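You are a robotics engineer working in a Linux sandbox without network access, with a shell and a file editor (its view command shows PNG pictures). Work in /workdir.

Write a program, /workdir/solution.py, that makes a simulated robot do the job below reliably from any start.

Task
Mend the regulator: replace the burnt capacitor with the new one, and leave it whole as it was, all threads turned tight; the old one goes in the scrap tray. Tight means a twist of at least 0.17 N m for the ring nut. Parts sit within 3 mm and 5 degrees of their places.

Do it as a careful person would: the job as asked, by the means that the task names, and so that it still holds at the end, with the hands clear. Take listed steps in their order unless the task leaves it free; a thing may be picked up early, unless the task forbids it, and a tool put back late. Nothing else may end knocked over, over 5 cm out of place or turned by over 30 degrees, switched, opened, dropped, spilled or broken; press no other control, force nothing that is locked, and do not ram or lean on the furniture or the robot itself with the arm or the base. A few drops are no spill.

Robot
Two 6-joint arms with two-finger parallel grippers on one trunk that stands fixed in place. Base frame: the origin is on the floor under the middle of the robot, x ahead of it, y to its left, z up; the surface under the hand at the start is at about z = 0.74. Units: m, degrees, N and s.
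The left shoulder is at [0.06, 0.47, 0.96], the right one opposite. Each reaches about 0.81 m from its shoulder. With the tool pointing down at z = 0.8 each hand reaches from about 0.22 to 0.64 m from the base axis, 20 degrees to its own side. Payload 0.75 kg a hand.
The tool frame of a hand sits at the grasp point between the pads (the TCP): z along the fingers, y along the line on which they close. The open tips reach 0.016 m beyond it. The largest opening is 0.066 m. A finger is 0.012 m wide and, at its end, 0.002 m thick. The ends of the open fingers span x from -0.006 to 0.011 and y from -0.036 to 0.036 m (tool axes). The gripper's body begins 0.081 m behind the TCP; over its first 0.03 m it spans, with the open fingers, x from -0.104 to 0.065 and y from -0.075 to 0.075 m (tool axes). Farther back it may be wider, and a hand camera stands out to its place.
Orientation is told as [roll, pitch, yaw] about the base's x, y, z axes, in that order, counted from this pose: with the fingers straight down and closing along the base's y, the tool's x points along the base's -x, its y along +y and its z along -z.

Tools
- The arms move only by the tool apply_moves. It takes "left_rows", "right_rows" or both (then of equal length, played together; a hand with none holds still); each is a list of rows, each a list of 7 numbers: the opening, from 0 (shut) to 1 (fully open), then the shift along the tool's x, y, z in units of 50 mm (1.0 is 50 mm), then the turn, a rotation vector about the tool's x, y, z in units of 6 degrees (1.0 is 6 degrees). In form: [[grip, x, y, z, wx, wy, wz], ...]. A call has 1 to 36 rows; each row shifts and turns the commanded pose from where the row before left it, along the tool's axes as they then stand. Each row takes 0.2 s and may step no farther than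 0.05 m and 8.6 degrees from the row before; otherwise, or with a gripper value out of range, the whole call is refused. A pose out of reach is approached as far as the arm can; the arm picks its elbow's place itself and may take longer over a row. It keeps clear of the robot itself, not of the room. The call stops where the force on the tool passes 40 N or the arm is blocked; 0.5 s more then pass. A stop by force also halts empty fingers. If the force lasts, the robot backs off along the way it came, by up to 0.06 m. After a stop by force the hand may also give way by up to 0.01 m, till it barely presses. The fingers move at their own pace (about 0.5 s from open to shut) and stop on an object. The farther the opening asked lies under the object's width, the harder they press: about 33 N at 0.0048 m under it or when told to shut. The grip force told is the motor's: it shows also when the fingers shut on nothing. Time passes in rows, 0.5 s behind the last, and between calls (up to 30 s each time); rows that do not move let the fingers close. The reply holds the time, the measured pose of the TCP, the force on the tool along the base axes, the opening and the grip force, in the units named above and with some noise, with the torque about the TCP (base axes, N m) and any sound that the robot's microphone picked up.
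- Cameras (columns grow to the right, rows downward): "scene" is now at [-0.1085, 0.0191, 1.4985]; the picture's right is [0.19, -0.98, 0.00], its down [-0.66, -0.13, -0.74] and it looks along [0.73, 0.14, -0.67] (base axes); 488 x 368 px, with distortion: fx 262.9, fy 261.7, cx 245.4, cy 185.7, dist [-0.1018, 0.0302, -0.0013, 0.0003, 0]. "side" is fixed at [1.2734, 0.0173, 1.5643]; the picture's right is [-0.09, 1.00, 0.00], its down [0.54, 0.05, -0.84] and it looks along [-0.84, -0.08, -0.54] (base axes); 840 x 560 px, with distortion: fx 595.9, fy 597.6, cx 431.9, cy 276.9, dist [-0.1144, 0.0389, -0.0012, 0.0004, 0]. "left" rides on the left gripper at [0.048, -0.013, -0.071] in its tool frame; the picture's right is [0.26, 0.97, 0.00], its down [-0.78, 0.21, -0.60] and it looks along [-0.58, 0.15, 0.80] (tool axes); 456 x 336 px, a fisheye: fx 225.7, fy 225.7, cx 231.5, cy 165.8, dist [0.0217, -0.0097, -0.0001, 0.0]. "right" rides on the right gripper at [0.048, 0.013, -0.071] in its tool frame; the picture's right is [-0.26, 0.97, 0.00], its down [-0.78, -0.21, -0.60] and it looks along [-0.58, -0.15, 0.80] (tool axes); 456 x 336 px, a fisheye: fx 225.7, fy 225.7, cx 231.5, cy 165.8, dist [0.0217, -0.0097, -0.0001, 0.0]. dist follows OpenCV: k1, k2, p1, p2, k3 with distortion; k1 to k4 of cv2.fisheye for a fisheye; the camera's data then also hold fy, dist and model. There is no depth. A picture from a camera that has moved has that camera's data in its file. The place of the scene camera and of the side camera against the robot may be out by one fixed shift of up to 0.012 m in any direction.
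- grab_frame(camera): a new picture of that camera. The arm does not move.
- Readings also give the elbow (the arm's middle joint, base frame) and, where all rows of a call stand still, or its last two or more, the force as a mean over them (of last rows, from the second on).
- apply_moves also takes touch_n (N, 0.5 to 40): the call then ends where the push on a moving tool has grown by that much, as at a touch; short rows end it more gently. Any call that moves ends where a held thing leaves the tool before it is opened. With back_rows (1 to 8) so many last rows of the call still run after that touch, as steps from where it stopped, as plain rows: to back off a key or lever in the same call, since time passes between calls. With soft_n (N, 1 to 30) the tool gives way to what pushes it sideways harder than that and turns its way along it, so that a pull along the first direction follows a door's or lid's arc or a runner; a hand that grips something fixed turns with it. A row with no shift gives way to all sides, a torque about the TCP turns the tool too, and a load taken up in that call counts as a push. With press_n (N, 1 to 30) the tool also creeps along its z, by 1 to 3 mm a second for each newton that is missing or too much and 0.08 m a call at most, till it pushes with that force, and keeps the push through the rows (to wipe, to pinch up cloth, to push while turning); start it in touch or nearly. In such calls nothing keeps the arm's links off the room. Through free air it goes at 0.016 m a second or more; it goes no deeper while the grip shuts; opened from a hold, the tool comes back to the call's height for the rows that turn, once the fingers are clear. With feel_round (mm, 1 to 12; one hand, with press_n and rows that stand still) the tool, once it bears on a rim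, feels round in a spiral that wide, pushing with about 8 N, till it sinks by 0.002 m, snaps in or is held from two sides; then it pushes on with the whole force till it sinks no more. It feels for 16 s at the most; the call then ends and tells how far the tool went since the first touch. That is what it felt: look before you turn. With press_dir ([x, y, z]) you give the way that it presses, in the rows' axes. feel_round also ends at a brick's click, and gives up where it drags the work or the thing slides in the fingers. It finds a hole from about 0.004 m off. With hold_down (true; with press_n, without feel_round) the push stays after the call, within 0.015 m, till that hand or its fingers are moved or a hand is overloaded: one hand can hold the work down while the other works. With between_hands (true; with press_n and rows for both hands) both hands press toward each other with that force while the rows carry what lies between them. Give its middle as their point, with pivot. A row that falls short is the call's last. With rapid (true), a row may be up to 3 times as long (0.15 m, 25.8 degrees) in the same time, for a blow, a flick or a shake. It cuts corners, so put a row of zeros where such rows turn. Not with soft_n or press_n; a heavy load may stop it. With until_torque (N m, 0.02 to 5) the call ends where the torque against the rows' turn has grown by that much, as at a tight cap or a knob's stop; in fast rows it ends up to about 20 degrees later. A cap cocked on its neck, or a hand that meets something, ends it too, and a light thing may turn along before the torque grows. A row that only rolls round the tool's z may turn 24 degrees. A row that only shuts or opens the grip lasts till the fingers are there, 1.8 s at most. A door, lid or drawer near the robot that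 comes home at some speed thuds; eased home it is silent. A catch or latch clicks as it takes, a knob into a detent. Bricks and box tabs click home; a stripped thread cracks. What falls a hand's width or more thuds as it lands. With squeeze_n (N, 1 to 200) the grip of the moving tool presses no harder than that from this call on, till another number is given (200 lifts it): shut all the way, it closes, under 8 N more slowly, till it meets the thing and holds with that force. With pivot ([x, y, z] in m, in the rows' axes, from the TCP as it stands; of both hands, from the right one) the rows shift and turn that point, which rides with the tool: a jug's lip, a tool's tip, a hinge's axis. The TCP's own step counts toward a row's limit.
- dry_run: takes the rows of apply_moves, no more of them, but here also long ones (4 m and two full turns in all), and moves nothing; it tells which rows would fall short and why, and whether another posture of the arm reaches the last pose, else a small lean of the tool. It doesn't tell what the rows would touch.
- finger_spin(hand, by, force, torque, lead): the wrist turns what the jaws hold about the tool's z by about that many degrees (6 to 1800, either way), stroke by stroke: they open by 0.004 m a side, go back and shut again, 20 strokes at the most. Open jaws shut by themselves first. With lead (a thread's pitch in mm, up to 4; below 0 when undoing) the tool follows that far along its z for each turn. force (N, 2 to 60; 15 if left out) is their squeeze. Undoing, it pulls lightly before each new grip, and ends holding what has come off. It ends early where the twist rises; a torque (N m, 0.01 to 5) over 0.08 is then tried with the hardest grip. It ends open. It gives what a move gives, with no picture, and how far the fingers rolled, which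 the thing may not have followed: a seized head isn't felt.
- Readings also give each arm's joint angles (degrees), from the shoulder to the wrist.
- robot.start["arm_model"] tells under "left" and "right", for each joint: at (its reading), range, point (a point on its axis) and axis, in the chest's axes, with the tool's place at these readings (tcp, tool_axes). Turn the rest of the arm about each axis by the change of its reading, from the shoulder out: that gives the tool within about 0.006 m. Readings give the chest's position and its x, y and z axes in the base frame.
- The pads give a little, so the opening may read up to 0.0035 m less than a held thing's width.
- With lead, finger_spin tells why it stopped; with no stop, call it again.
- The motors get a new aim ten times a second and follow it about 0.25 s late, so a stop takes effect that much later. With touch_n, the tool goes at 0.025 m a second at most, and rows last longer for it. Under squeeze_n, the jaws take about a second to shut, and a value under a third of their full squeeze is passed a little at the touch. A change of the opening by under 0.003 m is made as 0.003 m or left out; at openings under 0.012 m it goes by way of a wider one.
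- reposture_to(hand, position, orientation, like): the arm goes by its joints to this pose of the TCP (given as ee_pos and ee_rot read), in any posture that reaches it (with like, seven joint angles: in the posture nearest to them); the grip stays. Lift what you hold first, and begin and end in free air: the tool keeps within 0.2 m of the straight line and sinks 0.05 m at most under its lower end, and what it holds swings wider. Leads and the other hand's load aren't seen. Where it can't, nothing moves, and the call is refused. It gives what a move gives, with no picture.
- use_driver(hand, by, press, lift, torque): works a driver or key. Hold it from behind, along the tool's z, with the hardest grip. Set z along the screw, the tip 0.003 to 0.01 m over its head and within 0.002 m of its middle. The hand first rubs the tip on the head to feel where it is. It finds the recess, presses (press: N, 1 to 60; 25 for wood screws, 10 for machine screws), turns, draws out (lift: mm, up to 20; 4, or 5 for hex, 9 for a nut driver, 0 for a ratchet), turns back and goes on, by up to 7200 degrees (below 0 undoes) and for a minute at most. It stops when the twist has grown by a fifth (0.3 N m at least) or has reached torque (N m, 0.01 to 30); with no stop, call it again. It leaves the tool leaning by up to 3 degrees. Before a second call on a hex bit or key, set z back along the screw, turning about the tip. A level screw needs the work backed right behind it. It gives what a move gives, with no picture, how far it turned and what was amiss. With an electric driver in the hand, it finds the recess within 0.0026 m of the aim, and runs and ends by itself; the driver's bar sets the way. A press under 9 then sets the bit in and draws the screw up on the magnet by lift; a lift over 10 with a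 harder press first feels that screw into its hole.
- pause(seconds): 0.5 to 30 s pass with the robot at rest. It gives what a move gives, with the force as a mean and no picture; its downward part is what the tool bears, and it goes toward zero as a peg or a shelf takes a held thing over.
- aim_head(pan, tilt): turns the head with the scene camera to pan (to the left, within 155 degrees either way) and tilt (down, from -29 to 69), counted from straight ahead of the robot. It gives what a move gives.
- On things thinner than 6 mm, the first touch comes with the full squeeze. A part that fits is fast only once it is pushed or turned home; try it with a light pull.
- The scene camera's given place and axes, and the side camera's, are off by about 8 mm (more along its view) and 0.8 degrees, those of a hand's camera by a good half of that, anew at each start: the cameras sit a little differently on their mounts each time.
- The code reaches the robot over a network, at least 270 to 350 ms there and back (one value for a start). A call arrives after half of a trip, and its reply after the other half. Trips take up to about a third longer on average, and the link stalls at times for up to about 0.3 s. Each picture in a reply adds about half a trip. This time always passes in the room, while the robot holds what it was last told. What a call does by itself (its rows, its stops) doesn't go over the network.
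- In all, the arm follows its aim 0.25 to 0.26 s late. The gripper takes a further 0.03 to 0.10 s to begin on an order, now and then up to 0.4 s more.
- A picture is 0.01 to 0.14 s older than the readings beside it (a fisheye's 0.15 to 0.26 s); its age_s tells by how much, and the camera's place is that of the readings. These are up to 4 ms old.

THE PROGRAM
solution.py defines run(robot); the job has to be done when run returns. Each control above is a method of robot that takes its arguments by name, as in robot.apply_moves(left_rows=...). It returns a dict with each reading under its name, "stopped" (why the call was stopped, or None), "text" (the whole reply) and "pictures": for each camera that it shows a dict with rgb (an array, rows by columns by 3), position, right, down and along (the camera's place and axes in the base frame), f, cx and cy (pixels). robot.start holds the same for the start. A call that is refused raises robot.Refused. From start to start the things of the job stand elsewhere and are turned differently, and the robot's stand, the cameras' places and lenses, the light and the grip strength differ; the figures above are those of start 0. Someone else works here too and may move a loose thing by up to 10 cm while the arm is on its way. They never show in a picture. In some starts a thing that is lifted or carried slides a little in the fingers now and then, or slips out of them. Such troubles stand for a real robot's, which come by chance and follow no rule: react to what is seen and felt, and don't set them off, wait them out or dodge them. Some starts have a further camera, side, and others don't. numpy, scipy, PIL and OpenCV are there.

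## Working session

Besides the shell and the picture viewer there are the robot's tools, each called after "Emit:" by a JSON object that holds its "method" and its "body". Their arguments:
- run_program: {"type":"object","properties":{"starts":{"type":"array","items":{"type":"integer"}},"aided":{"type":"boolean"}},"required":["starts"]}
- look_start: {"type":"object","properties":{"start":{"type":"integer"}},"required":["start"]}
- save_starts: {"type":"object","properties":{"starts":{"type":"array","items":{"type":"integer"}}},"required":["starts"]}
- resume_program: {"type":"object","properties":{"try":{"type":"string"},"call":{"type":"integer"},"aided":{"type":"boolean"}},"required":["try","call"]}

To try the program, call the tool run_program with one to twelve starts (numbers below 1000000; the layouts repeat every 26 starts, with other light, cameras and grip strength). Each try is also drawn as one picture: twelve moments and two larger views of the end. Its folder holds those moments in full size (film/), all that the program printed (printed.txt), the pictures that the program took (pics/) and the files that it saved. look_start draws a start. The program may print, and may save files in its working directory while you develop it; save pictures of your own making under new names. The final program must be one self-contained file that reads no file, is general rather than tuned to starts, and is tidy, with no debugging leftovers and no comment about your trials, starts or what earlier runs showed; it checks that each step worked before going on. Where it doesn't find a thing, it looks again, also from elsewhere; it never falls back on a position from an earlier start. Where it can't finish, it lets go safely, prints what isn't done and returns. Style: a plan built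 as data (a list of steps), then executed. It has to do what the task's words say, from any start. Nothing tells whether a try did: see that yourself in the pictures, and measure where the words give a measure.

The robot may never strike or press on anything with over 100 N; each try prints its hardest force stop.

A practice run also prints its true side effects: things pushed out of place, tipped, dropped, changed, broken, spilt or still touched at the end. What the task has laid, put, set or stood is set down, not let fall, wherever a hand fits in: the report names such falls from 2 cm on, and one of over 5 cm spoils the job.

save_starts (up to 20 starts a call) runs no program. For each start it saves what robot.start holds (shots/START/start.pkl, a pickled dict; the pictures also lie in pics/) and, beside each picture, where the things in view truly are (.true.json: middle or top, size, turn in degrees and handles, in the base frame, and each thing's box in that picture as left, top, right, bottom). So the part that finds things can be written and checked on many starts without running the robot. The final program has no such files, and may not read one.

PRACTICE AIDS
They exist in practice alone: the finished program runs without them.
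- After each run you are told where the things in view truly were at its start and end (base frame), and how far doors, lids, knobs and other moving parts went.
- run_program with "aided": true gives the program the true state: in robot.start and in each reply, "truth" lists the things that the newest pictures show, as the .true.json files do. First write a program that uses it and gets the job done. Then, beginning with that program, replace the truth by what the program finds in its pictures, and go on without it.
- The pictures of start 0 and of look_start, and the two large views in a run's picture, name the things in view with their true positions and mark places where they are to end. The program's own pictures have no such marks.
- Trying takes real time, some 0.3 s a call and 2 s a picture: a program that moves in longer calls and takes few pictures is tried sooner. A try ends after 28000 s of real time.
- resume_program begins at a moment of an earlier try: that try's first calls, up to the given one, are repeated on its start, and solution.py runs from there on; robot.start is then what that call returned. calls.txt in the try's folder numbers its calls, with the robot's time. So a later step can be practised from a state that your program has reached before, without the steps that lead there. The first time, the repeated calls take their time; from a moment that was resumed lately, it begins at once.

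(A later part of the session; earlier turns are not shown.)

```bash
cd /workdir; cat dev/b1.py dev/f1.py dev/harness.py
```

```text
# ---------------------------------------------------------------- keeping track of the things

SEEN, SURE, LEGIBLE = 0.3, 0.45, 0.6
NEAR, FAR = (9, 6, 4, 3, 2, 2), (22, 14, 9, 5, 3, 2, 2)
FIXED, PLAY = spread(0.01, 0.01), spread(1.2, 0.35)
# What may happen to a held thing: how far it sinks (mm), give or take (mm, degrees), and how much better that has to fit.
GRIP_CHANGES = [(0, 1.2, 0.3, NEAR, 0), (5, 1.2, 1, NEAR, 0.11), (0, 5, 0.3, FAR, 0.16), (0, 5, 10, FAR, 0.2)]
SKEW = np.radians([0.6, 0.7, 0.9, 2.5, 1.8, 4.5])


def on_surface(mm, degrees):
    return spread((mm, mm, 0.01), (0.01, 0.01, degrees))


def printed(thing, rest):
    """Whether a thing that rests in this way shows the new capacitor's print on top."""
    return thing.name == 'new capacitor' and tilt_of(rest) > 45


class Bench:
    """What is known of the things and of the arms' errors: a Kalman filter that is fed with pictures."""

    def __init__(self, link):
        self.link, self.latest = link, None
        self.things = {name: Thing(name) for name in SHAPES}
        self.slots = {item: slice(6 * i, 6 * i + 6) for i, item in enumerate(link.hands + list(self.things.values()))}
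        self.cov = variance(*[SKEW] * len(link.hands), *[FIXED] * len(self.things))
        self['table'].put(shift(z=TABLE_TOP))
        for name in ('cover', 'nut', 'knob', 'burnt capacitor'):
            self.seat(self[name])

    def __getitem__(self, name):
        return self.things[name]

    def seat(self, part, mm=0.0):
        part.host, part.seat, part.rest = self['regulator'], up(SEATS[part.name], mm), UPRIGHT

    def place(self, thing, pose, mm, degrees):
        """Notes that a thing rests at a pose, give or take."""
        slot = self.slots[thing]
        thing.put(pose)
        self.cov[slot, :] = self.cov[:, slot] = 0
        self.cov[slot, slot] = variance(on_surface(mm, degrees))

    def drop(self, thing, pose):
        """Notes that a thing may have fallen from a pose."""
        self.place(thing, slid(standing(*pose[:2, 3], self.level(pose[:3, 3]), -90) @ thing.rest, pose), 10, 10)

    def doubt(self, things, sigma):
        """Notes that some things may all be off by one and the same nudge."""
        for a, b in itertools.product(things, things):
            self.cov[self.slots[a], self.slots[b]] += variance(sigma)

    def whole(self, thing):
        """The shapes of a thing and of all that sits on it."""
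        return thing.shapes + [Placed(s, t.seat) for t in self.things.values() if t.host is thing for s in t.shapes]

    def held(self, hand):
        return next((t for t in self.things.values() if t.host is hand), None)

    def loose(self):
        return [t for t in self.things.values() if t.host is None and t.seat is not None and t.name != 'table']

    def scene(self, viewer, without=()):
        """All that is known to be there, as a camera on the viewer (a hand or None) would see it."""
        things = [t for t in self.things.values() if t.root is t and t.seat is not None and t not in without]
        return ([(self.whole(t), t.pose) for t in things]
                + [(gripper_shapes(h.width), h.pose) for h in self.link.hands if h is not viewer])

    def level(self, points):
        """The height of the board or the table under some points."""
        on_board = self['board'].seat is not None and self['board'].covers(points)
        return np.where(on_board, BOARD_TOP, TABLE_TOP)

    def heights(self, points, margin, but=None):
        """The top of whatever stands within a margin of each of some points."""
        top, loose = np.full(np.shape(points)[:-1], TABLE_TOP), self.loose()
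        for t in self.things.values():
            if t.root in loose and t.root is not but:
                top = np.where(t.covers(points, margin), np.maximum(top, t.hull[:, 2].max()), top)
        return top

    def free(self, points, margin, but):
        """Which points keep a margin from the loose things and from the board's edge."""
        return self.heights(points, margin, but) < self.level(points) + MM

    def picture(self, hand):
        camera = hand.side if hand else 'scene'
        pic = Picture(self.link.call('grab_frame', camera=camera)['pictures'][camera])
        return without_fingers(pic, hand.mount, hand.width) if hand else pic

    def search(self, pic, camera, thing, point, radius, viewer=None, levels=(BOARD_TOP, TABLE_TOP)):
        """The best agreement that a thing reaches anywhere within a radius of a point, its pose there and the way it rests."""
        shapes, backdrop = self.whole(thing), self.scene(viewer, [thing])
        ground = [(t.shapes, t.pose) for t in (self['table'], self['board']) if t.seat is not None and t is not thing]
        known = [t.hull for t in self.things.values() if t.root.seat is not None and t.root is not thing and t.name not in ('table', 'board')]
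        known += [apply(h.pose, corners(b.lo, b.hi)) for h in self.link.hands if h is not viewer for b in gripper_shapes(h.width)]
        unknown = pic.hiding(apply(inv(camera), hull) for hull in known)
        best, most = (0.0, None, None), 0.0
        for z, (rest, swing) in itertools.product(levels, RESTS[thing.name]):
            start = standing(*point[:2], z, -90) @ rest
            allowed = lambda p: (thing.name == 'board') | (self.level(p) == z) & self.free(p, 0.003, thing)
            in_holder = viewer and thing.name == 'new capacitor' and not printed(thing, rest)
            if in_holder and printed(thing, thing.rest):
                continue
            for rough, pose in scan(unknown, camera, shapes, start, 0.02 if in_holder else radius, swing, ground, allowed):
                fit, eye = Fit(shapes, pose), Fit(None, camera)
                refine(pic, eye, np.eye(4), [fit], variance(spread((0.01, 0.01, 4), 0.6), on_surface(10, 10)), backdrop, (5, 3, 2))
                score = min(1.5 * rough, agreement(pic, eye.pose, shapes, fit.pose, backdrop + [(shapes, fit.pose)]))
                if viewer and printed(thing, rest):
                    likeness, fit.pose = read_print(pic, eye.pose, fit.pose)
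                    score = likeness * (likeness > LEGIBLE)
                if rough * score > most:
                    best, most = (score, slid(pose, camera @ inv(eye.pose) @ fit.pose), rest), rough * score
        return best

    def prior(self, hand, things):
        """How the poses of a hand and of some things hang on the filter's state, and their covariance."""
        H = np.zeros((6 + 6 * len(things), len(self.cov)))
        H[:6, self.slots[hand]] = hand.arm.chain(hand.q + hand.skew)[1]
        for k, thing in enumerate(things, 1):
            H[6 * k:6 * k + 6, self.slots[thing]] = np.eye(6) * (thing.host is None)
        return H, H @ self.cov @ H.T + variance(PLAY, *[spread(3, 2) if t.host else FIXED for t in things])

    def align(self, pic, hand, start, reaches):
        """Fits the hand and the things in its view to a picture: each seen thing's agreement, the fits and their covariance."""
        carried = [self.held(h) for h in self.link.hands if h is not hand and self.held(h)]
        near = [t for t in self.loose() + carried if t.name == 'board' or gap(t.pose, hand.pose)[0] < 0.35]
        while True:
            tool, fits = Fit(None, hand.arm.forward(hand.q + hand.skew)), [Fit(self.whole(t), t.pose) for t in near]
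            tool.pose, backdrop = start, self.scene(hand, near)
            cov = refine(pic, tool, hand.mount, fits, self.prior(hand, near)[1], backdrop, reaches)
            scene = backdrop + [(f.shapes, f.pose) for f in fits]
            scores = {t: agreement(pic, tool.pose @ hand.mount, f.shapes, f.pose, scene) for t, f in zip(near, fits)}
            if all(score >= SEEN for score in scores.values()):
                return scores, [tool] + fits, cov
            near = [t for t in near if scores[t] >= SEEN]

    def learn(self, hand, things, fits, cov):
        """Takes the outcome of a fit into the filter."""
        H, prior = self.prior(hand, things)
        gain = self.cov @ H.T @ np.linalg.inv(prior)
        change = gain @ np.concatenate([between(f.prior, f.pose) for f in fits])
        self.cov -= gain @ (prior - cov) @ gain.T
        for h in self.link.hands:
            h.skew, h.offset = h.skew + change[self.slots[h]], h.offset + change[self.slots[h]]
        for thing in self.loose():
            thing.put(nudged(thing.pose, change[self.slots[thing]]))
        hand.offset, hand.looked = hand.arm.solve(fits[0].pose, hand.q + hand.skew) - hand.q, True
        for thing, fit in zip(things, fits[1:]):
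            thing.put(fit.pose, thing.host)

    def check_grip(self, pic, hand):
        """Finds how the held thing sits in the fingers, where it may have slid or swung."""
        thing = self.held(hand)
        shapes, back = self.whole(thing), inv(hand.pose)
        backdrop, tries = [(s, back @ pose) for s, pose in self.scene(hand, [thing])], []
        for sunk, mm, degrees, reaches, handicap in GRIP_CHANGES:
            fit, sigma = Fit(shapes, back @ up(thing.pose, -sunk)), spread((mm, 0.3, mm), (0.3, degrees, 0.1))
            refine(pic, Fit(None, np.eye(4)), hand.mount, [fit], variance(FIXED, sigma), backdrop, reaches)
            tries.append((agreement(pic, hand.mount, shapes, fit.pose, backdrop + [(shapes, fit.pose)]) - handicap, fit.pose))
        score, seat = max(tries, key=lambda t: t[0])
        if score >= SEEN:
            thing.seat = seat
        return score

    def look(self, hand, target, radius=0.13):
        """Takes a picture with a hand's camera and corrects the places of the hand and of the things.
        A target that isn't plainly where it was is sought within a radius. Tells if it was seen."""
        self.latest = pic = self.picture(hand)
        if self.held(hand):
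            self.check_grip(pic, hand)
        self.doubt([hand], np.radians([0.02] * 6))
        for thing in self.loose():
            self.doubt([thing], on_surface(*[0.05 if thing.name == 'board' else 1.5 if thing is target else 0.3] * 2))
        starts, reaches = [hand.pose], NEAR if hand.looked else FAR
        if not hand.looked:
            found = self.search(pic, hand.pose @ hand.mount, target, target.pose[:3, 3], 0.06, hand)[1]
            starts += [] if found is None else [target.pose @ inv(found) @ hand.pose]
        scores, fits, cov = max((self.align(pic, hand, s, reaches) for s in starts), key=lambda a: sum(a[0].values()))
        if radius and scores.get(target, 0) < SURE + (-0.07 if target.name in ('regulator', 'board', 'tray') else 0.1):
            score, pose, rest = self.search(pic, fits[0].pose @ hand.mount, target, target.pose[:3, 3], radius, hand)
            moved = pose is not None and (gap(pose, target.pose)[0] > 0.02 or rest is not target.rest)
            if score > max(SURE if moved else SEEN, scores.get(target, 0)) + 0.05:
                self.place(target, pose, 8, 5)
                target.rest = rest
                scores, fits, cov = self.align(pic, hand, fits[0].pose, reaches)
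        if scores:
            self.learn(hand, list(scores), fits, cov)
        if target in scores and printed(target, target.rest):
            likeness, pose = read_print(pic, hand.pose @ hand.mount, target.pose)
            if likeness > LEGIBLE and gap(pose, target.pose)[0] > 0.004:
                self.place(target, pose, 3, 3)
        return target in scores

    def inspect(self, hand, part):
        """Finds how a part sits on the regulator. Gives its agreement with the picture."""
        regulator, seat = part.host, part.seat
        self.look(hand, regulator, 0.02)
        part.host, part.seat = None, None
        backdrop, camera, tries = self.scene(hand), hand.pose @ hand.mount, []
        for mm in (0, 8):
            fit = Fit(part.shapes, regulator.pose @ up(seat, mm))
            refine(self.latest, Fit(None, camera), np.eye(4), [fit], variance(FIXED, spread((1, 1, 3), (0.5, 0.5, 10))), backdrop, NEAR)
            tries.append((agreement(self.latest, camera, fit.shapes, fit.pose, backdrop + [(fit.shapes, fit.pose)]) - 0.01 * mm, fit.pose))
        score, pose = max(tries, key=lambda t: t[0])
        part.put(pose, regulator)
        return score


# ---------------------------------------------------------------- the fingers in a hand's own camera

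# Corners of a finger in the tool's axes (mm), y counted from its pad: far edge, tip, near edge.
FINGER_LINES = [((-21.1, 5.6, -40.0), (-0.9, 0.0, 16.0), 24), ((-0.9, 0.0, 16.0), (8.7, 0.1, 16.1), 5),
                ((8.7, 2.1, 16.3), (15.1, 15.3, -15.0), 14)]
FINGER_HULLS = [
    [(-0.9, 0, 16), (8.7, 0, 16.2), (8.7, 2.1, 16.3), (-29, 7, -60), (-29, 22, -60), (15.5, 3.2, -17), (15.5, 16, -17),
     (15.5, 7, -54), (15.5, 20, -54)],
    [(16 + 9 * np.cos(a), y, -39 + 9 * np.sin(a)) for a in np.arange(12) * np.pi / 6 for y in (4, 23.5)]
    + [(x, y, -66) for x in (-20, 22) for y in (7, 25)],
]


def finger_edges(width):
    P, D = [], []
    for side in (-1, 1):
        for a, b, n in FINGER_LINES:
            a, b = np.array(a) * MM, np.array(b) * MM
            margin = min(0.25, 2 * MM / np.linalg.norm(b - a))
            P.append((a + np.linspace(margin, 1 - margin, n)[:, None] * (b - a) + [0, width / 2, 0]) * [1, side, 1])
            D.append(np.tile(unit(b - a) * [1, side, 1] * side, (n, 1)))
    return np.vstack(P), np.vstack(D)


def finger_hulls(width):
    return [(np.array(hull) * MM + [0, width / 2, 0]) * [1, side, 1] for side in (-1, 1) for hull in FINGER_HULLS]


def without_fingers(pic, mount, width):
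    return pic.hiding(apply(inv(mount), hull) for hull in finger_hulls(width))


def fit_mount(pic, nominal, width):
    """Where the camera sits on the tool, from the outlines of the dark fingers. Also gives the share that matched."""
    P, D = finger_edges(width)
    value = cv2.GaussianBlur(pic.rgb.max(2).astype(np.float32), (0, 0), 0.7)
    weight, mount, rows = spread(4.5, 0.4) ** -2.0, nominal, np.arange(len(P))
    for reach in (36, 20, 10, 5, 3):
        uv, _, normal = image_edges(pic, inv(mount), P, D)
        s = np.arange(-reach - 3, reach + 3.01, 0.25)
        line = uv[:, None] - s[None, :, None] * normal[:, None]
        profile = map_coordinates(value, [line[..., 1], line[..., 0]], order=1, mode='nearest')
        rise = profile[:, 8:] - profile[:, :-8]
        inside = np.pad(profile, ((0, 0), (8, 0)), mode='edge')[:, :rise.shape[1]]
        score = rise * np.clip((100 - inside) / 30, 0.01, 1)
        i = np.clip(score.argmax(1), 2, rise.shape[1] - 3)
        a, b, c = rise[rows, i - 2], rise[rows, i], rise[rows, i + 2]
        offset = s[i + 4] + 0.5 * np.clip(0.5 * (a - c) / np.minimum(a - 2 * b + c, -1e-9), -1, 1)
        target, like = uv - offset[:, None] * normal, np.clip(score[rows, i] / 25, 0, 1)
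        for soften in (4, 2, 1, 1):
            uv = pic.project(apply(inv(mount), P))
            miss = ((target - uv) * normal).sum(1)
            J = np.stack([((pic.project(apply(inv(nudged(mount, 1e-5 * e)), P)) - uv) * normal).sum(1) / 1e-5 for e in np.eye(6)], 1)
            w = like / (1 + (miss / (0.12 * reach * soften)) ** 2) / (0.15 * reach) ** 2
            mount = nudged(mount, np.linalg.solve(J.T @ (J * w[:, None]) + np.diag(weight), J.T @ (w * miss) + weight * between(mount, nominal)))
    return mount, float((like * (abs(miss) < 0.8)).mean())


# ================================================================ DEV HARNESS
import builtins, pickle, time, os, traceback
np.set_printoptions(suppress=True, linewidth=220, precision=1)
def note(*a):
    with open('dbg.txt', 'a') as f: builtins.print(*a, file=f)
def rpy(T): return Rotation.from_matrix((T @ DOWN)[:3, :3]).as_euler('xyz', degrees=True)
def fmt(T): return f'{T[:3,3]*1000}{rpy(T)}'
def fmo(T): return f"{T[:3,3]*1000}{Rotation.from_matrix(T[:3,:3]).as_euler('xyz', degrees=True)}"
def mmdeg(d): return np.r_[d[:3]*1000, np.degrees(d[3:])]
DEV = {'n': 0, 'truth': None, 'pics': 0}
_call = Link.call
def call(self, name, **a):
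    r = _call(self, name, **a); DEV['n'] += 1
    if r.get('truth'): DEV['truth'] = r['truth']
    DEV['text'] = r['text']
    s = f"#{DEV['n']} {name[:6]} t={r.get('time_s')}"
    for h in self.hands:
        if (h.side + '_rows' in a or a.get('hand') == h.side) and name != 'dry_run':
            s += f" {h.side[0].upper()}{len(a.get(h.side + '_rows', []))} {fmt(h.pose)} F{h.force} T{np.round(h.torque*100).astype(int)} w{h.width*1000:.1f} g{h.squeeze:.0f}"
    s += ' ' + ' '.join(f'{k}={np.round(v,2) if not isinstance(v,str) else v}' for k, v in a.items() if 'rows' not in k)
    extra = [l for l in r['text'].split('\n') if l.strip() and not l.startswith(('left_', 'right_', 'time_s', 'chest', 'head', 'left joints', 'right joints'))]
    note(s, ('STOP ' + str(r['stopped'])[:100]) if r.get('stopped') else '', extra if extra and name != 'grab_frame' else '')
    return r
Link.call = call
def truth(name): return [t for t in DEV['truth'] if t['name'] == name and 'centre' in t][0]
def checkpoint(job, tag):
    robot, job.link.robot = job.link.robot, None
    def plain(o):
        return o
    with open(f"ck_{DEV['n']:03d}_{tag}.pkl", 'wb') as f:
        P = pickle.Pickler(f); P.persistent_id = lambda o: o.__name__ if isinstance(o, type) and globals().get(o.__name__) is o and o.__module__ == __name__ else None
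        P.dump((job, DEV))
    job.link.robot = robot
    note(f"== checkpoint {DEV['n']} {tag}")
def restore(robot, path):
    with open(path, 'rb') as f:
        U = pickle.Unpickler(f); U.persistent_load = lambda n: globals()[n]
        job, dev = U.load()
    DEV.update(dev); job.link.robot = robot
    for n,t in job.bench.things.items(): t.shapes=SHAPES[n]
    return job
def draw(pic, camera, scene, only=None, sc=2, gamma=0.8):
    im = cv2.resize(((pic.rgb[:, :, ::-1] / 255.) ** gamma * 255).astype(np.uint8), None, fx=sc, fy=sc, interpolation=cv2.INTER_CUBIC)
    cs, _ = cv2.findContours(cv2.resize(pic.blocked.astype(np.uint8), None, fx=sc, fy=sc, interpolation=cv2.INTER_NEAREST), cv2.RETR_LIST, cv2.CHAIN_APPROX_SIMPLE); cv2.drawContours(im, cs, -1, (255, 100, 0), 1)
    for shapes, pose in (only or scene):
        P, D, ch = outline(pic, camera, shapes, pose, scene)
        if not len(P): continue
        for u, c in zip((pic.project(apply(inv(camera) @ pose, P)) + 0.5) * sc - 0.5, ch): cv2.circle(im, tuple(np.round(u * 16).astype(int)), 12, (0, 255, 0) if c.any() else (255, 0, 255), -1, cv2.LINE_AA, 4)
    return im
def grid(ims, cols=2, out='/workdir/v/a.png'):
    ims = list(ims); h = max(i.shape[0] for i in ims); w = max(i.shape[1] for i in ims)
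    ims = [cv2.copyMakeBorder(i, 0, h - i.shape[0], 0, w - i.shape[1], 0) for i in ims]
    while len(ims) % cols: ims.append(np.zeros_like(ims[0]))
    cv2.imwrite(out, np.vstack([np.hstack(ims[i:i + cols]) for i in range(0, len(ims), cols)]))

NAMES={'brown job board':'board','scrap tray':'tray','regulator base':'regulator','regulator cover':'cover','ring nut':'nut','speed knob':'knob','burnt capacitor':'burnt capacitor','new capacitor':'new capacitor'}
def tposes(truth):
    return {NAMES[t['name']]:(standing(*t['centre'][:2],t['foot_top_z'][0],t['yaw']),t.get('tilt',0)) for t in truth or [] if t['name'] in NAMES and 'foot_top_z' in t and 'centre' in t}
def truthline():
    tp=tposes(DEV['truth'])
    out=[]
    for n,(p,t) in tp.items():
        if n in('board','tray'): continue
        if 'regulator' in tp and n in SEATS and gap(p,tp['regulator'][0]@SEATS[n])[0]<.06:
            d=inv(tp['regulator'][0]@SEATS[n])@p; out.append(f"{n[:5]} seat{np.round(d[:3,3]*1e3).astype(int)} y{yaw_of(d):.0f} t{t}")
        else: out.append(f"{n[:5]} {np.round(p[:3,3]*1e3).astype(int)} y{yaw_of(p):.0f} t{t}")
    return ' | '.join(out)
if 'Bench' in globals():
    _look,_align,_grip,_picture,_search,_inspect=Bench.look,Bench.align,Bench.check_grip,Bench.picture,Bench.search,Bench.inspect
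    def picture(self,hand):
        pic=_picture(self,hand)
        if DEV['truth']: note('     T:',truthline())
        return pic
    def align(self,*a):
        r=_align(self,*a); DEV['scores']={t.name[:5]:round(s,2) for t,s in r[0].items()}; return r
    def search(self,pic,camera,thing,*a):
        t0=time.process_time(); r=_search(self,pic,camera,thing,*a); note('     search',thing.name,None if r[1] is None else fmo(r[1]@inv(r[2])),round(r[0],2),'lying' if r[1] is not None and r[2][2,2]<.5 else '',f'{time.process_time()-t0:.1f}s'); return r
    def check_grip(self,pic,hand):
        t=self.held(hand); b=t.seat; r=_grip(self,pic,hand); note('     grip',t.name,round(r,2),'moved',mmdeg(between(b,t.seat)),'seat',t.seat[:3,3]*1e3); return r
    def inspect(self,hand,part):
        r=_inspect(self,hand,part); note('     inspect',part.name,round(r,2),mmdeg(between(SEATS[part.name],part.seat))); return r
    def look(self,hand,target,*a):
        before={n:(t.host.name if isinstance(t.host,Thing) else t.host.side if t.host else None,t.seat,t.rest) for n,t in self.things.items()}
        hs=[(h.q,h.offset,h.looked,h.width,h.mount,h.skew) for h in self.link.hands]; was=inv(target.pose)@hand.pose; cov=self.cov.copy()
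        r=_look(self,hand,target,*a); pic=self.latest
        tp=tposes(DEV['truth'])
        note('     look',hand.side,target.name,r,DEV['scores'],'eps',mmdeg(between(hand.arm.forward(hand.q+hand.skew),hand.pose)),'rel',mmdeg(between(was,inv(target.pose)@hand.pose)),'err',mmdeg(between(tp[target.name][0],target.pose))[[0,1,5]] if target.name in tp else '')
        cv2.imwrite(f"l_{DEV['n']:03d}.jpg",draw(pic,hand.pose@hand.mount,self.scene(hand)))
        pickle.dump((pic.data,hand.side,target.name,a,before,hs,DEV['truth'],cov),open(f"k_{DEV['n']:03d}.pkl",'wb'))
        return r
    Bench.look,Bench.align,Bench.check_grip,Bench.picture,Bench.search,Bench.inspect=look,align,check_grip,picture,search,inspect
    _attempt,_recover=Job.attempt,Job.recover
    def attempt(self,step,*a,**k):
        note('=====',step,a)
        try: r=_attempt(self,step,*a,**k)
        except Exception: note(traceback.format_exc()); raise
        self.bench.latest=None; checkpoint(self,step+''.join(x[:4] for x in a)); return r
    def recover(self):
        self.bench.latest=None; checkpoint(self,'trouble'); _recover(self)
    Job.attempt,Job.recover=attempt,recover
    def print(*a): note('!!!!',*a); builtins.print(f"#{DEV['n']}",*a)
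def peek(job,camera):
    job.link.call('grab_frame',camera=camera); note('     T:',truthline())
def play(job,plan):
    for step in plan:
        if not job.attempt(*step): return print('NOT DONE',step)
```

```bash
cd /workdir; cat dev/v1.py; cat dev/h.sh dev/off.py dev/rep.py dev/show.py
```

```text
# ---------------------------------------------------------------- pictures

def features(rgb):
    """Log brightness and two log colour ratios; shadows hardly change the ratios."""
    v = np.log(np.asarray(rgb, np.float32) + 20.0)
    return np.stack([v.mean(-1), 4 * (v[..., 0] - v[..., 1]), 3 * (v[..., 1] - v[..., 2])], -1)


COLOURS = {
    'unknown': (128, 128, 128), 'table': (200, 170, 128), 'board': (150, 126, 110), 'cream': (215, 213, 185),
    'slate': (80, 84, 92), 'black': (42, 42, 44), 'brass': (175, 135, 55), 'red': (200, 52, 52),
    'green': (58, 118, 78), 'white': (225, 223, 210), 'blue': (45, 85, 160), 'steel': (150, 150, 150),
    'board edge': (110, 88, 62), 'brown': (125, 82, 58), 'polished brass': (215, 185, 90), 'gloss': (42, 42, 44),
    'hole': (105, 88, 62), 'ink': (150, 150, 135), 'red ink': (210, 160, 140),
}
GLARE = {'polished brass': (235, 232, 220), 'gloss': (130, 130, 140)}
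MATERIALS = list(COLOURS)
SHADES = features([(colour, GLARE.get(name, colour)) for name, colour in COLOURS.items()])


class Picture:
    def __init__(self, data):
        self.data = data
        self.rgb = np.asarray(data['rgb'])
        self.size = self.rgb.shape[:2]
        self.smooth = cv2.GaussianBlur(self.rgb.astype(np.float32), (0, 0), 0.7)
        self.told = frame(data['position'], nearest_rotation(np.array([data[k] for k in ('right', 'down', 'along')]).T))
        self.blocked = np.zeros(self.size, bool)
        if data['model'] == 'fisheye':
            v, u = np.indices(self.size)
            self.blocked = np.hypot(u - data['cx'], v - data['cy']) > 1.04 * data['f']

    def project(self, X):
        """Pixels of points that are given in the camera's axes."""
        d, k = self.data, self.data['dist']
        if d['model'] == 'fisheye':
            r = np.hypot(X[..., 0], X[..., 1]) + 1e-12
            th = np.arctan2(r, X[..., 2])
            t2 = np.minimum(th * th, 3.0)
            s = th * (1 + t2 * (k[0] + t2 * (k[1] + t2 * (k[2] + t2 * k[3])))) / r
            a, b = X[..., 0] * s, X[..., 1] * s
        else:
            z = np.maximum(X[..., 2], 1e-3)
            x, y = X[..., 0] / z, X[..., 1] / z
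            r2 = np.minimum(x * x + y * y, 4.0)
            s = 1 + r2 * (k[0] + r2 * (k[1] + r2 * k[4]))
            a = x * s + 2 * k[2] * x * y + k[3] * (r2 + 2 * x * x)
            b = y * s + k[2] * (r2 + 2 * y * y) + 2 * k[3] * x * y
        return np.stack([d['f'] * a + d['cx'], d['fy'] * b + d['cy']], -1)

    def open_at(self, uv):
        """Which pixels lie inside the picture and clear of the fingers."""
        u, v = np.round(uv[..., 0]).astype(int), np.round(uv[..., 1]).astype(int)
        inside = (u > 2) & (u < self.size[1] - 3) & (v > 2) & (v < self.size[0] - 3)
        return inside & ~self.blocked[np.where(inside, v, 0), np.where(inside, u, 0)]

    def hiding(self, hulls):
        """This picture with the convex hulls of some sets of points (in the camera's axes) blocked out."""
        mask, t = np.zeros(self.size, np.uint8), np.linspace(0, 1, 6)[:, None, None, None]
        for corners in hulls:
            points = (corners[None, :, None] * t + corners[None, None, :] * (1 - t)).reshape(-1, 3)
            points = points[points[:, 2] > 0.005]
            if len(points):
                cv2.fillConvexPoly(mask, cv2.convexHull(np.round(self.project(points)).astype(np.int32)), 1)
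        pic = copy.copy(self)
        pic.blocked = self.blocked | (cv2.dilate(mask, np.ones((5, 5), np.uint8)) > 0)
        return pic

    def sample(self, uv):
        flat = uv.reshape(-1, uv.shape[-2], 2).astype(np.float32)
        return cv2.remap(self.smooth, flat, None, cv2.INTER_LINEAR, borderMode=cv2.BORDER_REPLICATE).reshape(*uv.shape[:-1], 3)


# ---------------------------------------------------------------- shapes (sizes in mm)

def corners(lo, hi):
    return np.array(list(itertools.product(*zip(lo, hi))))


class Box:
    """A block. Its edges are sampled every step (never, if that is 0), leaving out rounded corners."""

    def __init__(self, x, y, z, material, step=3.0, sides=None, corner=0.0):
        self.lo, self.hi = np.array([x, y, z], float).T * MM
        self.materials = np.array([MATERIALS.index(m) for m in (sides or material, sides or material, material)])
        points, along = [np.zeros((0, 3))], [np.zeros((0, 3))]
        for a in range(0 if not step else 2 if corner else 3):
            lo, hi = self.lo[a] + corner * MM, self.hi[a] - corner * MM
            n = max(1, int((hi - lo) / (step * MM)))
            for i in (self.lo, self.hi):
                for j in (self.lo, self.hi):
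                    p = np.empty((n, 3))
                    p[:, a] = lo + (np.arange(n) + 0.5) / n * (hi - lo)
                    p[:, (a + 1) % 3], p[:, (a + 2) % 3] = i[(a + 1) % 3], j[(a + 2) % 3]
                    points.append(p)
                    along.append(np.tile(np.eye(3)[a], (n, 1)))
        self.points, self.along = np.vstack(points), np.vstack(along)

    def edges(self, eye):
        return self.points, self.along

    def hit(self, eye, rays):
        rays = np.where(abs(rays) < 1e-9, 1e-9, rays)
        a, b = (self.lo - eye) / rays, (self.hi - eye) / rays
        near = np.minimum(a, b)
        t = near.max(1)
        return np.where((t < np.maximum(a, b).min(1)) & (t > 0), t, np.inf), near.argmax(1)


class Drum:
    """An upright cylinder."""

    def __init__(self, radius, z, material, step=1.5, x=0.0, sides=None):
        self.centre, self.radius, self.z = np.array([x, 0.0]) * MM, radius * MM, np.array(z, float) * MM
        self.materials, self.step = np.array([MATERIALS.index(m) for m in (sides or material, sides or material, material)]), step

    def edges(self, eye):
        if not self.step:
            return np.zeros((0, 3)), np.zeros((0, 3))
        n = max(8, int(2 * np.pi * self.radius / (self.step * MM)))
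        m = max(1, int((self.z[1] - self.z[0]) / (self.step * MM)))
        ring = np.arange(n) * 2 * np.pi / n
        d = eye[:2] - self.centre
        side = np.arctan2(d[1], d[0]) + np.array([-1, 1]) * np.arccos(min(1.0, self.radius / (np.hypot(*d) + 1e-9)))
        a = np.r_[ring, ring, np.repeat(side, m)]
        z = np.r_[np.repeat(self.z, n), np.tile(self.z[0] + (np.arange(m) + 0.5) / m * (self.z[1] - self.z[0]), 2)]
        along = np.c_[-np.sin(a), np.cos(a), 0 * a]
        along[2 * n:] = UP
        return np.c_[self.centre + self.radius * np.c_[np.cos(a), np.sin(a)], z], along

    def hit(self, eye, rays):
        o = eye[:2] - self.centre
        a, b = (rays[:, :2] ** 2).sum(1) + 1e-12, rays[:, :2] @ o
        disc = b * b - a * (o @ o - self.radius ** 2)
        root = np.sqrt(np.maximum(disc, 0))
        caps = (self.z - eye[2]) / np.where(abs(rays[:, 2:]) < 1e-9, 1e-9, rays[:, 2:])
        wall = (-b - root) / a
        t = np.maximum(wall, caps.min(1))
        inside = (disc > 0) & (t < np.minimum((-b + root) / a, caps.max(1))) & (t > 0)
        return np.where(inside, t, np.inf), np.where(wall == t, 0, 2)


class Placed:
    """A shape at a pose within a larger whole."""

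    def __init__(self, shape, pose):
        self.shape, self.pose, self.back, self.materials = shape, pose, inv(pose), shape.materials

    def edges(self, eye):
        points, along = self.shape.edges(apply(self.back, eye))
        return apply(self.pose, points), along @ self.pose[:3, :3].T

    def hit(self, eye, rays):
        return self.shape.hit(apply(self.back, eye), rays @ self.pose[:3, :3])


def cast(scene, eye, rays):
    """Range, material and a face number of what each ray meets first. A scene is a list of (shapes, pose)."""
    depth, material, face = np.full(len(rays), np.inf), np.zeros(len(rays), int), np.zeros(len(rays), int)
    for shapes, pose in scene:
        o, r = apply(inv(pose), eye), rays @ pose[:3, :3]
        for shape in shapes:
            t, f = shape.hit(o, r)
            nearer = t < depth
            depth[nearer], material[nearer], face[nearer] = t[nearer], shape.materials[f[nearer]], f[nearer]
    return depth, material, face


# ---------------------------------------------------------------- finding things by their edges

def outline(pic, camera, shapes, pose, scene, clip=True):
    """The edge points of some shapes that the camera should see, in the shapes' axes, with the way that
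    they run and the change of colour across them, without and with glare (zero where it isn't known)."""
    eye = camera[:3, 3]
    parts = [s.edges(apply(inv(pose), eye)) for s in shapes]
    P, D = np.vstack([p for p, _ in parts]), np.vstack([d for _, d in parts])
    if clip:
        keep = pic.open_at(pic.project(apply(inv(camera) @ pose, P)))
        P, D = P[keep], D[keep]
    if not len(P):
        return P, D, np.zeros((0, 2, 3))
    rays = apply(pose, P) - eye
    dist = np.linalg.norm(rays, axis=1)
    rays = unit(rays)
    across = np.cross(rays, D @ pose[:3, :3].T)
    n, wide = len(P), 1.2 / pic.data['f'] * unit(across)
    depth, material, face = (v.reshape(3, n) for v in cast(scene, eye, np.vstack([rays + wide, rays - wide, rays])))
    jump = abs(np.minimum(depth[0], 9) - np.minimum(depth[1], 9)) > 0.03 * dist
    step = (material[0] != material[1]) | (face[0] != face[1]) | jump
    keep = (depth[2] > dist - 0.7 * MM) & step & (np.linalg.norm(across, axis=1) > 0.15) & (depth[:2].min(0) > 0.9 * dist)
    change = (SHADES[material[0]] - SHADES[material[1]]) * (material[:2] > 0).all(0)[:, None, None]
    return P[keep], D[keep], change[keep]


def image_edges(pic, T, P, D):
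    """Pixels, tangents and normals of edge points under the pose T (shapes in the camera's axes)."""
    X = apply(T, P)
    uv = pic.project(X)
    tangent = unit(pic.project(X + 1e-4 * D @ T[:3, :3].T) - uv)
    return uv, tangent, np.c_[-tangent[:, 1], tangent[:, 0]]


def likeness(step, change):
    """How much a measured colour step looks like the edge that is expected: 0 to 1."""
    step, size = step[..., None, :], np.linalg.norm(change, axis=-1)
    along = (step * unit(change)).sum(-1)
    cosine = along / (np.linalg.norm(step, axis=-1) + 1e-6)
    known = np.tanh(np.maximum(along, 0) / (0.1 + 0.25 * size)) * np.clip(cosine / 0.6, 0, 1)
    return np.where(size > 0, known, 0.5 * np.tanh(abs(step[..., 0]) / 0.12)).max(-1)


def match_edges(pic, uv, tangent, normal, change, reach):
    """For each point, the best edge within reach along its normal: its place in the picture and its likeness."""
    s = np.arange(-2 * reach - 4, 2 * reach + 5) / 2
    line = uv[:, None] + s[None, :, None] * normal[:, None]
    colour = sum(pic.sample(line + k * tangent[:, None]) for k in (-1.3, 0, 1.3)) / 3
    shade = features(colour)
    like = likeness(shade[:, 8:] - shade[:, :-8], change[:, None]) * pic.open_at(line[:, 4:-4])
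    strength = np.linalg.norm(colour[:, 4:-2] - colour[:, 2:-4], axis=-1)
    mid, s, rows = strength[:, 1:-1], s[4:-4], np.arange(len(uv))
    like = like * ((mid >= strength[:, 2:]) & (mid > strength[:, :-2]))
    i = (like * np.sqrt(mid / (mid.max(1, keepdims=True) + 1e-6)) * np.exp(-0.5 * (s / reach) ** 2)).argmax(1)
    a, b, c = (strength[rows, i + k] for k in range(3))
    offset = s[i] + 0.5 * np.clip(0.5 * (a - c) / np.minimum(a - 2 * b + c, -1e-9), -1, 1)
    return uv + offset[:, None] * normal, like[rows, i]


def agreement(pic, camera, shapes, pose, scene):
    """How well the picture bears out some shapes at a pose (0 to 1).
    Edges of every direction have to agree, so that a thing that has slid along its length scores low."""
    P, D, change = outline(pic, camera, shapes, pose, scene)
    if len(P) < 12:
        return 0.0
    uv, tangent, normal = image_edges(pic, inv(camera) @ pose, P, D)
    target, like = match_edges(pic, uv, tangent, normal, change, 2)
    hit = like * np.exp(-0.5 * ((target - uv) ** 2).sum(1) / 1.2 ** 2)
    glare = (pic.sample(uv[:, None] + [[-2], [2]] * normal[:, None])[..., 1] > 232).all(1)
    best = np.maximum(hit, np.where(glare, 0.25, np.where(change[:, 0].any(1), 1.0, 0.5)))
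    angles = np.arange(12) * np.pi / 12
    share = (normal @ [np.cos(angles), np.sin(angles)]) ** 4 + 0.02
    return float((hit.sum() / best.sum() + (hit @ share / (best @ share)).min()) / 2)


class Fit:
    """One rigid thing in a fit: its shapes, its pose, and where it was believed to be."""

    def __init__(self, shapes, pose):
        self.shapes, self.pose, self.prior = shapes, pose, pose


def refine(pic, tool, mount, things, cov, backdrop, reaches):
    """Moves the tool (a Fit that carries the camera at mount) and the things till their edges lie on the picture's.
    Takes the covariance of their poses, and gives what is left of it."""
    fits, weight = [tool] + things, np.linalg.inv(cov)
    for reach in reaches:
        scene = [(t.shapes, t.pose) for t in things] + backdrop
        found = []
        for t in things:
            P, D, change = outline(pic, tool.pose @ mount, t.shapes, t.pose, scene)
            if len(P):
                uv, tangent, normal = image_edges(pic, inv(tool.pose @ mount) @ t.pose, P, D)
                found.append((t, P, normal, *match_edges(pic, uv, tangent, normal, change, reach)))
        for _ in range(3):
            A, b = weight.copy(), weight @ np.concatenate([between(f.pose, f.prior) for f in fits])
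            view = inv(tool.pose @ mount)
            for t, P, normal, target, like in found:
                W = apply(t.pose, P)
                uv = pic.project(apply(view, W))
                miss = ((target - uv) * normal).sum(1)
                g = np.stack([((pic.project(apply(view, W + 1e-5 * e)) - uv) * normal).sum(1) / 1e-5 for e in np.eye(3)], 1)
                J, k = np.zeros((len(P), len(b))), 6 * fits.index(t)
                J[:, :6] = -np.c_[g, np.cross(W - tool.pose[:3, 3], g)]
                J[:, k:k + 6] = np.c_[g, np.cross(W - t.pose[:3, 3], g)]
                w = like ** 2 / (1 + (miss / (0.3 * reach)) ** 2) / (0.75 * reach) ** 2
                A += J.T @ (J * w[:, None])
                b += J.T @ (w * miss)
            cov = np.linalg.inv(A)
            for f, d in zip(fits, (cov @ b).reshape(-1, 6)):
                f.pose = nudged(f.pose, d)
    return cov


def scan(pic, camera, shapes, around, radius, swing, backdrop, allowed, count=4):
    """Scores and likeliest poses of a thing at allowed places within a radius and a swing of yaw (degrees) of a pose."""
    eye, view = camera[:3, 3], inv(camera)
    far = np.linalg.norm(around[:3, 3] - eye)
    size = max(np.linalg.norm(s.edges(eye)[0][:, :2], axis=1).max(initial=0) for s in shapes)
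    pixels = np.clip(0.3 * size * pic.data['f'] / far, 1.5, 3.5)
    fine, shade = pixels * far / pic.data['f'], features(cv2.GaussianBlur(pic.smooth, (0, 0), 0.3 * pixels))
    n = int(np.ceil(min(radius, 0.15 * far) / fine))
    square = lambda k: np.mgrid[-k:k + 1, -k:k + 1].reshape(2, -1).T
    offsets, tile = fine * square(n), fine * (2 * n + 1)
    turns = int(np.radians(swing) * size / fine)
    found = []
    for centre in tile * square(int(round(radius / tile))):
        moves = centre + offsets
        moves = moves[(np.linalg.norm(moves, axis=1) <= radius) & allowed(around[:3, 3] + moves @ np.eye(2, 3))]
        outlined = None
        for yaw in np.linspace(-swing, swing, 2 * turns + 3)[1:-1] if len(moves) else []:
            pose = nudged(around, np.r_[centre, 0, 0, 0, np.radians(yaw)])
            if outlined is None or yaw > outlined + 25:
                edges = outline(pic, camera, shapes, pose, [(shapes, pose)] + backdrop, clip=False)
                known = np.flatnonzero(edges[2][:, 0].any(1))
                P, D, change = (e[known[::len(known) // 70 + 1]] for e in edges)
                outlined = yaw
            if len(P) < 12:
                continue
            normal = 0.7 * pixels * image_edges(pic, view @ pose, P, D)[2]
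            uv = pic.project((apply(view @ pose, P) + ((moves - centre) @ view[:3, :2].T)[:, None]).astype(np.float32))
            sides = [cv2.remap(shade, (uv + k * normal).astype(np.float32), None, cv2.INTER_NEAREST) for k in (1, -1)]
            score = np.where(pic.open_at(uv), likeness(sides[0] - sides[1], change), 0.2).mean(1)
            found += [(score[i], nudged(pose, np.r_[moves[i] - centre, 0, 0, 0, 0])) for i in np.argsort(score)[-2:]]
    best = []
    for score, pose in sorted(found, key=lambda f: -f[0])[:200]:
        if len(best) < count and all(gap(pose, b)[0] > 2.5 * fine for _, b in best):
            best.append((score, pose))
    return best
# h.sh run from to [width] : lines of dbg.txt between two call numbers
awk -v a=$2 -v b=$3 '/^#[0-9]+ /{n=substr($1,2)+0} n>=a&&n<=b' runs/$1/dbg.txt | grep -v grab_f | sed -E "s/(${5:-burnt}) (seat)?\[[^]]*\] y-?[0-9]+ t(0|90)( \| |$)//g; s/ +/ /g; s/\[ /[/g; s/apply_ //; s/\(the readings.*//" | cut -c1-${4:-200}
import sys; sys.path.insert(0,'/workdir/dev')
exec(''.join(open('/workdir/dev/'+f).read() for f in ('g1.py','v1.py','f1.py','m1.py','w1.py','b1.py','j1.py','harness.py')))
Bench.look,Bench.align,Bench.check_grip,Bench.picture,Bench.search,Bench.inspect=_look,_align,_grip,_picture,_search,_inspect
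print=builtins.print
class FakeRobot:
    def __init__(s,st): s.start=pickle.load(open(f'/workdir/shots/{st}/start.pkl','rb'))
class FakeLink: pass
START=pickle.load(open('/workdir/shots/0/start.pkl','rb'))
def loadk(f):
    """bench, hand, target, pic, truth as they were before that look"""
    data,side,target,a,before,hs,truth,*cov=pickle.load(open(f,'rb'))
    link=FakeLink(); link.hands=[]
    for s,(q,off,looked,w,m,*rest) in zip(('left','right'),hs):
        h=Hand.__new__(Hand); h.side=s; h.arm=Arm(START,s); h.q,h.offset,h.width,h.mount=q,off,w,m; h.read=h.arm.forward(q); h.skew=rest[0] if cov else off; h.looked=looked if cov else True; link.hands.append(h)
    b=Bench(link); H={h.side:h for h in link.hands}
    for n,(host,seat,rest) in before.items():
        b[n].host=H.get(host) or (b[host] if host else None); b[n].seat=seat
        if cov: b[n].rest=rest
        elif host is None and seat is not None: b.place(b[n],seat,2,2)
    if cov: b.cov=cov[0]
    else: b.cov[:12,:12]*=0.02
    hand=H[side]; pic=without_fingers(Picture(data),hand.mount,hand.width); b.picture=lambda h:pic
    return b,hand,b[target],pic,{n:p for n,(p,t) in tposes(truth).items() if t<3}
import sys,re,numpy as np
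for d in sys.argv[1:]:
    L=open(d+'/dbg.txt').read().split('\n'); print('=========',d)
    step=''; tq=[]; 
    for i,l in enumerate(L):
        if l.startswith('====='): step=l[6:]
        if l.startswith('!!!!') and 'mended' not in l: print('  ',l)
        if 'STOP' in l and 'torque grew' not in l: print('  ',step,l[:220])
        m=re.match(r"\s+look (\w+) ([\w ]+?) (True|False) (\{.*?\})",l)
        if m:
            sc=eval(m[4]).get(m[2][:5],0)
            if sc<.42 and m[2]!='board': print('   low',step,m[1],m[2],sc, L[i-1][:0])
        m=re.match(r"\s+grip ([\w ]+?) ([\d.]+) moved \[(.*?)\]",l)
        if m and (float(m[2])<.33 or abs(np.array(m[3].split(),float)).max()>2.5): print('   ',step,l.strip())
        if 'inspect' in l: print('   ',l.strip(), '|', re.findall(r'(?:knob) seat\[[^]]*\] y-?\d+',' '.join(x for x in L[i-4:i] if 'T:' in x)) if 'knob' in l else '')
        if "'nut'" in step and 'refit' in step:
            m=re.search(r' R1 .*T\[(.*?)\] w(\S+) g(\d+)',l)
            if ' L1' in l or ' L9' in l or ' L8' in l: tq=[]
            if m and int(m[3])>10: tq.append(int(m[1].split()[2]))
            if 'inspect nut' in l: print('    twists',tq[-12:], 'grip',re.findall(r'w2\d\.\d g(\d+)','\n'.join(L[i-20:i]))[-1:])
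import sys,pickle,cv2,numpy as np
# show.py scale cols gamma files...
sc,cols,g=float(sys.argv[1]),int(sys.argv[2]),float(sys.argv[3]); ims=[]
for f in sys.argv[4:]:
    crop=None
    if ':' in f: f,c=f.split(':'); crop=list(map(int,c.split(',')))
    im=pickle.load(open(f,'rb'))[0]['rgb'][:,:,::-1] if f.endswith('pkl') else cv2.imread(f)
    if crop: im=im[crop[1]:crop[3],crop[0]:crop[2]]
    im=cv2.resize(((np.asarray(im)/255.)**g*255).astype(np.uint8),None,fx=sc,fy=sc,interpolation=cv2.INTER_CUBIC if sc>1 else cv2.INTER_AREA)
    cv2.putText(im,'/'.join(f.split('/')[-2:]),(5,14),0,0.5,(0,255,255),1); ims.append(im)
h=max(i.shape[0] for i in ims); w=max(i.shape[1] for i in ims)
ims=[cv2.copyMakeBorder(i,0,h-i.shape[0],0,w-i.shape[1],0) for i in ims]
while len(ims)%cols: ims.append(np.zeros_like(ims[0]))
cv2.imwrite('/workdir/v/a.png',np.vstack([np.hstack(ims[i:i+cols]) for i in range(0,len(ims),cols)]))
```

```bash
cd /workdir; cat runs/034_start31/printed.txt | head -40; grep -n "=====" runs/034_start31/dbg.txt; ls runs/034_start31/ck*
```

```text
#464 refit knob: the knob sits awry
#484 refit knob: the regulator is not where it was
#494 refit knob: the regulator is not where it was
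#502 refit knob: the regulator was not found
#512 refit knob: the regulator is not where it was
#520 refit knob: the regulator was not found
#530 refit knob: the regulator is not where it was
#535 refit knob: the left hand was stopped: stopped in row 16 (left hand): the force on the tool passed its limit at 40 N (the readings are from after the stop) (hand on the other arm); the commanded pose is now the measured one
#540 refit knob: the left hand was stopped: stopped in row 8 (left hand): the force on the tool passed its limit at 86 N (the readings are from after the stop) (hand on the other arm); the commanded pose is now the measured one
#545 refit knob: the left hand was stopped: stopped in row 10 (left hand): the arm was blocked (hand on the other arm); the commanded pose is now the measured one
#547 let_go: the right hand was stopped: stopped in row 36 (right hand): the force on the tool passed its limit at 40 N (the readings are from after the stop); the commanded pose is now the measured one
#552 let_go: the right hand was stopped: stopped in row 4 (right hand): the force on the tool passed its limit at 55 N (the readings are from after the stop); the commanded pose is now the measured one
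#555 let_go: the right hand was stopped: stopped in row 4 (right hand): the force on the tool passed its limit at 42 N (the readings are from after the stop); the commanded pose is now the measured one
#555 Not done: refit knob, replace, withdraw
1:===== survey ()
14:===== bring ()
45:===== remove ('knob',)
81:===== remove ('nut',)
248:===== remove ('cover',)
282:===== remove ('burnt capacitor',)
324:===== refit ('new capacitor',)
366:===== refit ('cover',)
415:===== refit ('nut',)
455:===== fasten ()
592:===== refit ('knob',)
854:===== let_go ()
runs/034_start31/ck_006_survey.pkl
runs/034_start31/ck_027_bring.pkl
runs/034_start31/ck_048_removeknob.pkl
runs/034_start31/ck_191_removenut.pkl
runs/034_start31/ck_213_removecove.pkl
runs/034_start31/ck_238_removeburn.pkl
runs/034_start31/ck_264_refitnew .pkl
runs/034_start31/ck_296_refitcove.pkl
runs/034_start31/ck_322_refitnut.pkl
runs/034_start31/ck_439_fasten.pkl
runs/034_start31/ck_464_trouble.pkl
runs/034_start31/ck_484_trouble.pkl
runs/034_start31/ck_494_trouble.pkl
runs/034_start31/ck_502_trouble.pkl
runs/034_start31/ck_512_trouble.pkl
runs/034_start31/ck_520_trouble.pkl
runs/034_start31/ck_530_trouble.pkl
runs/034_start31/ck_535_trouble.pkl
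runs/034_start31/ck_540_trouble.pkl
runs/034_start31/ck_545_refitknob.pkl
runs/034_start31/ck_547_trouble.pkl
runs/034_start31/ck_552_trouble.pkl
runs/034_start31/ck_555_let_go.pkl
```

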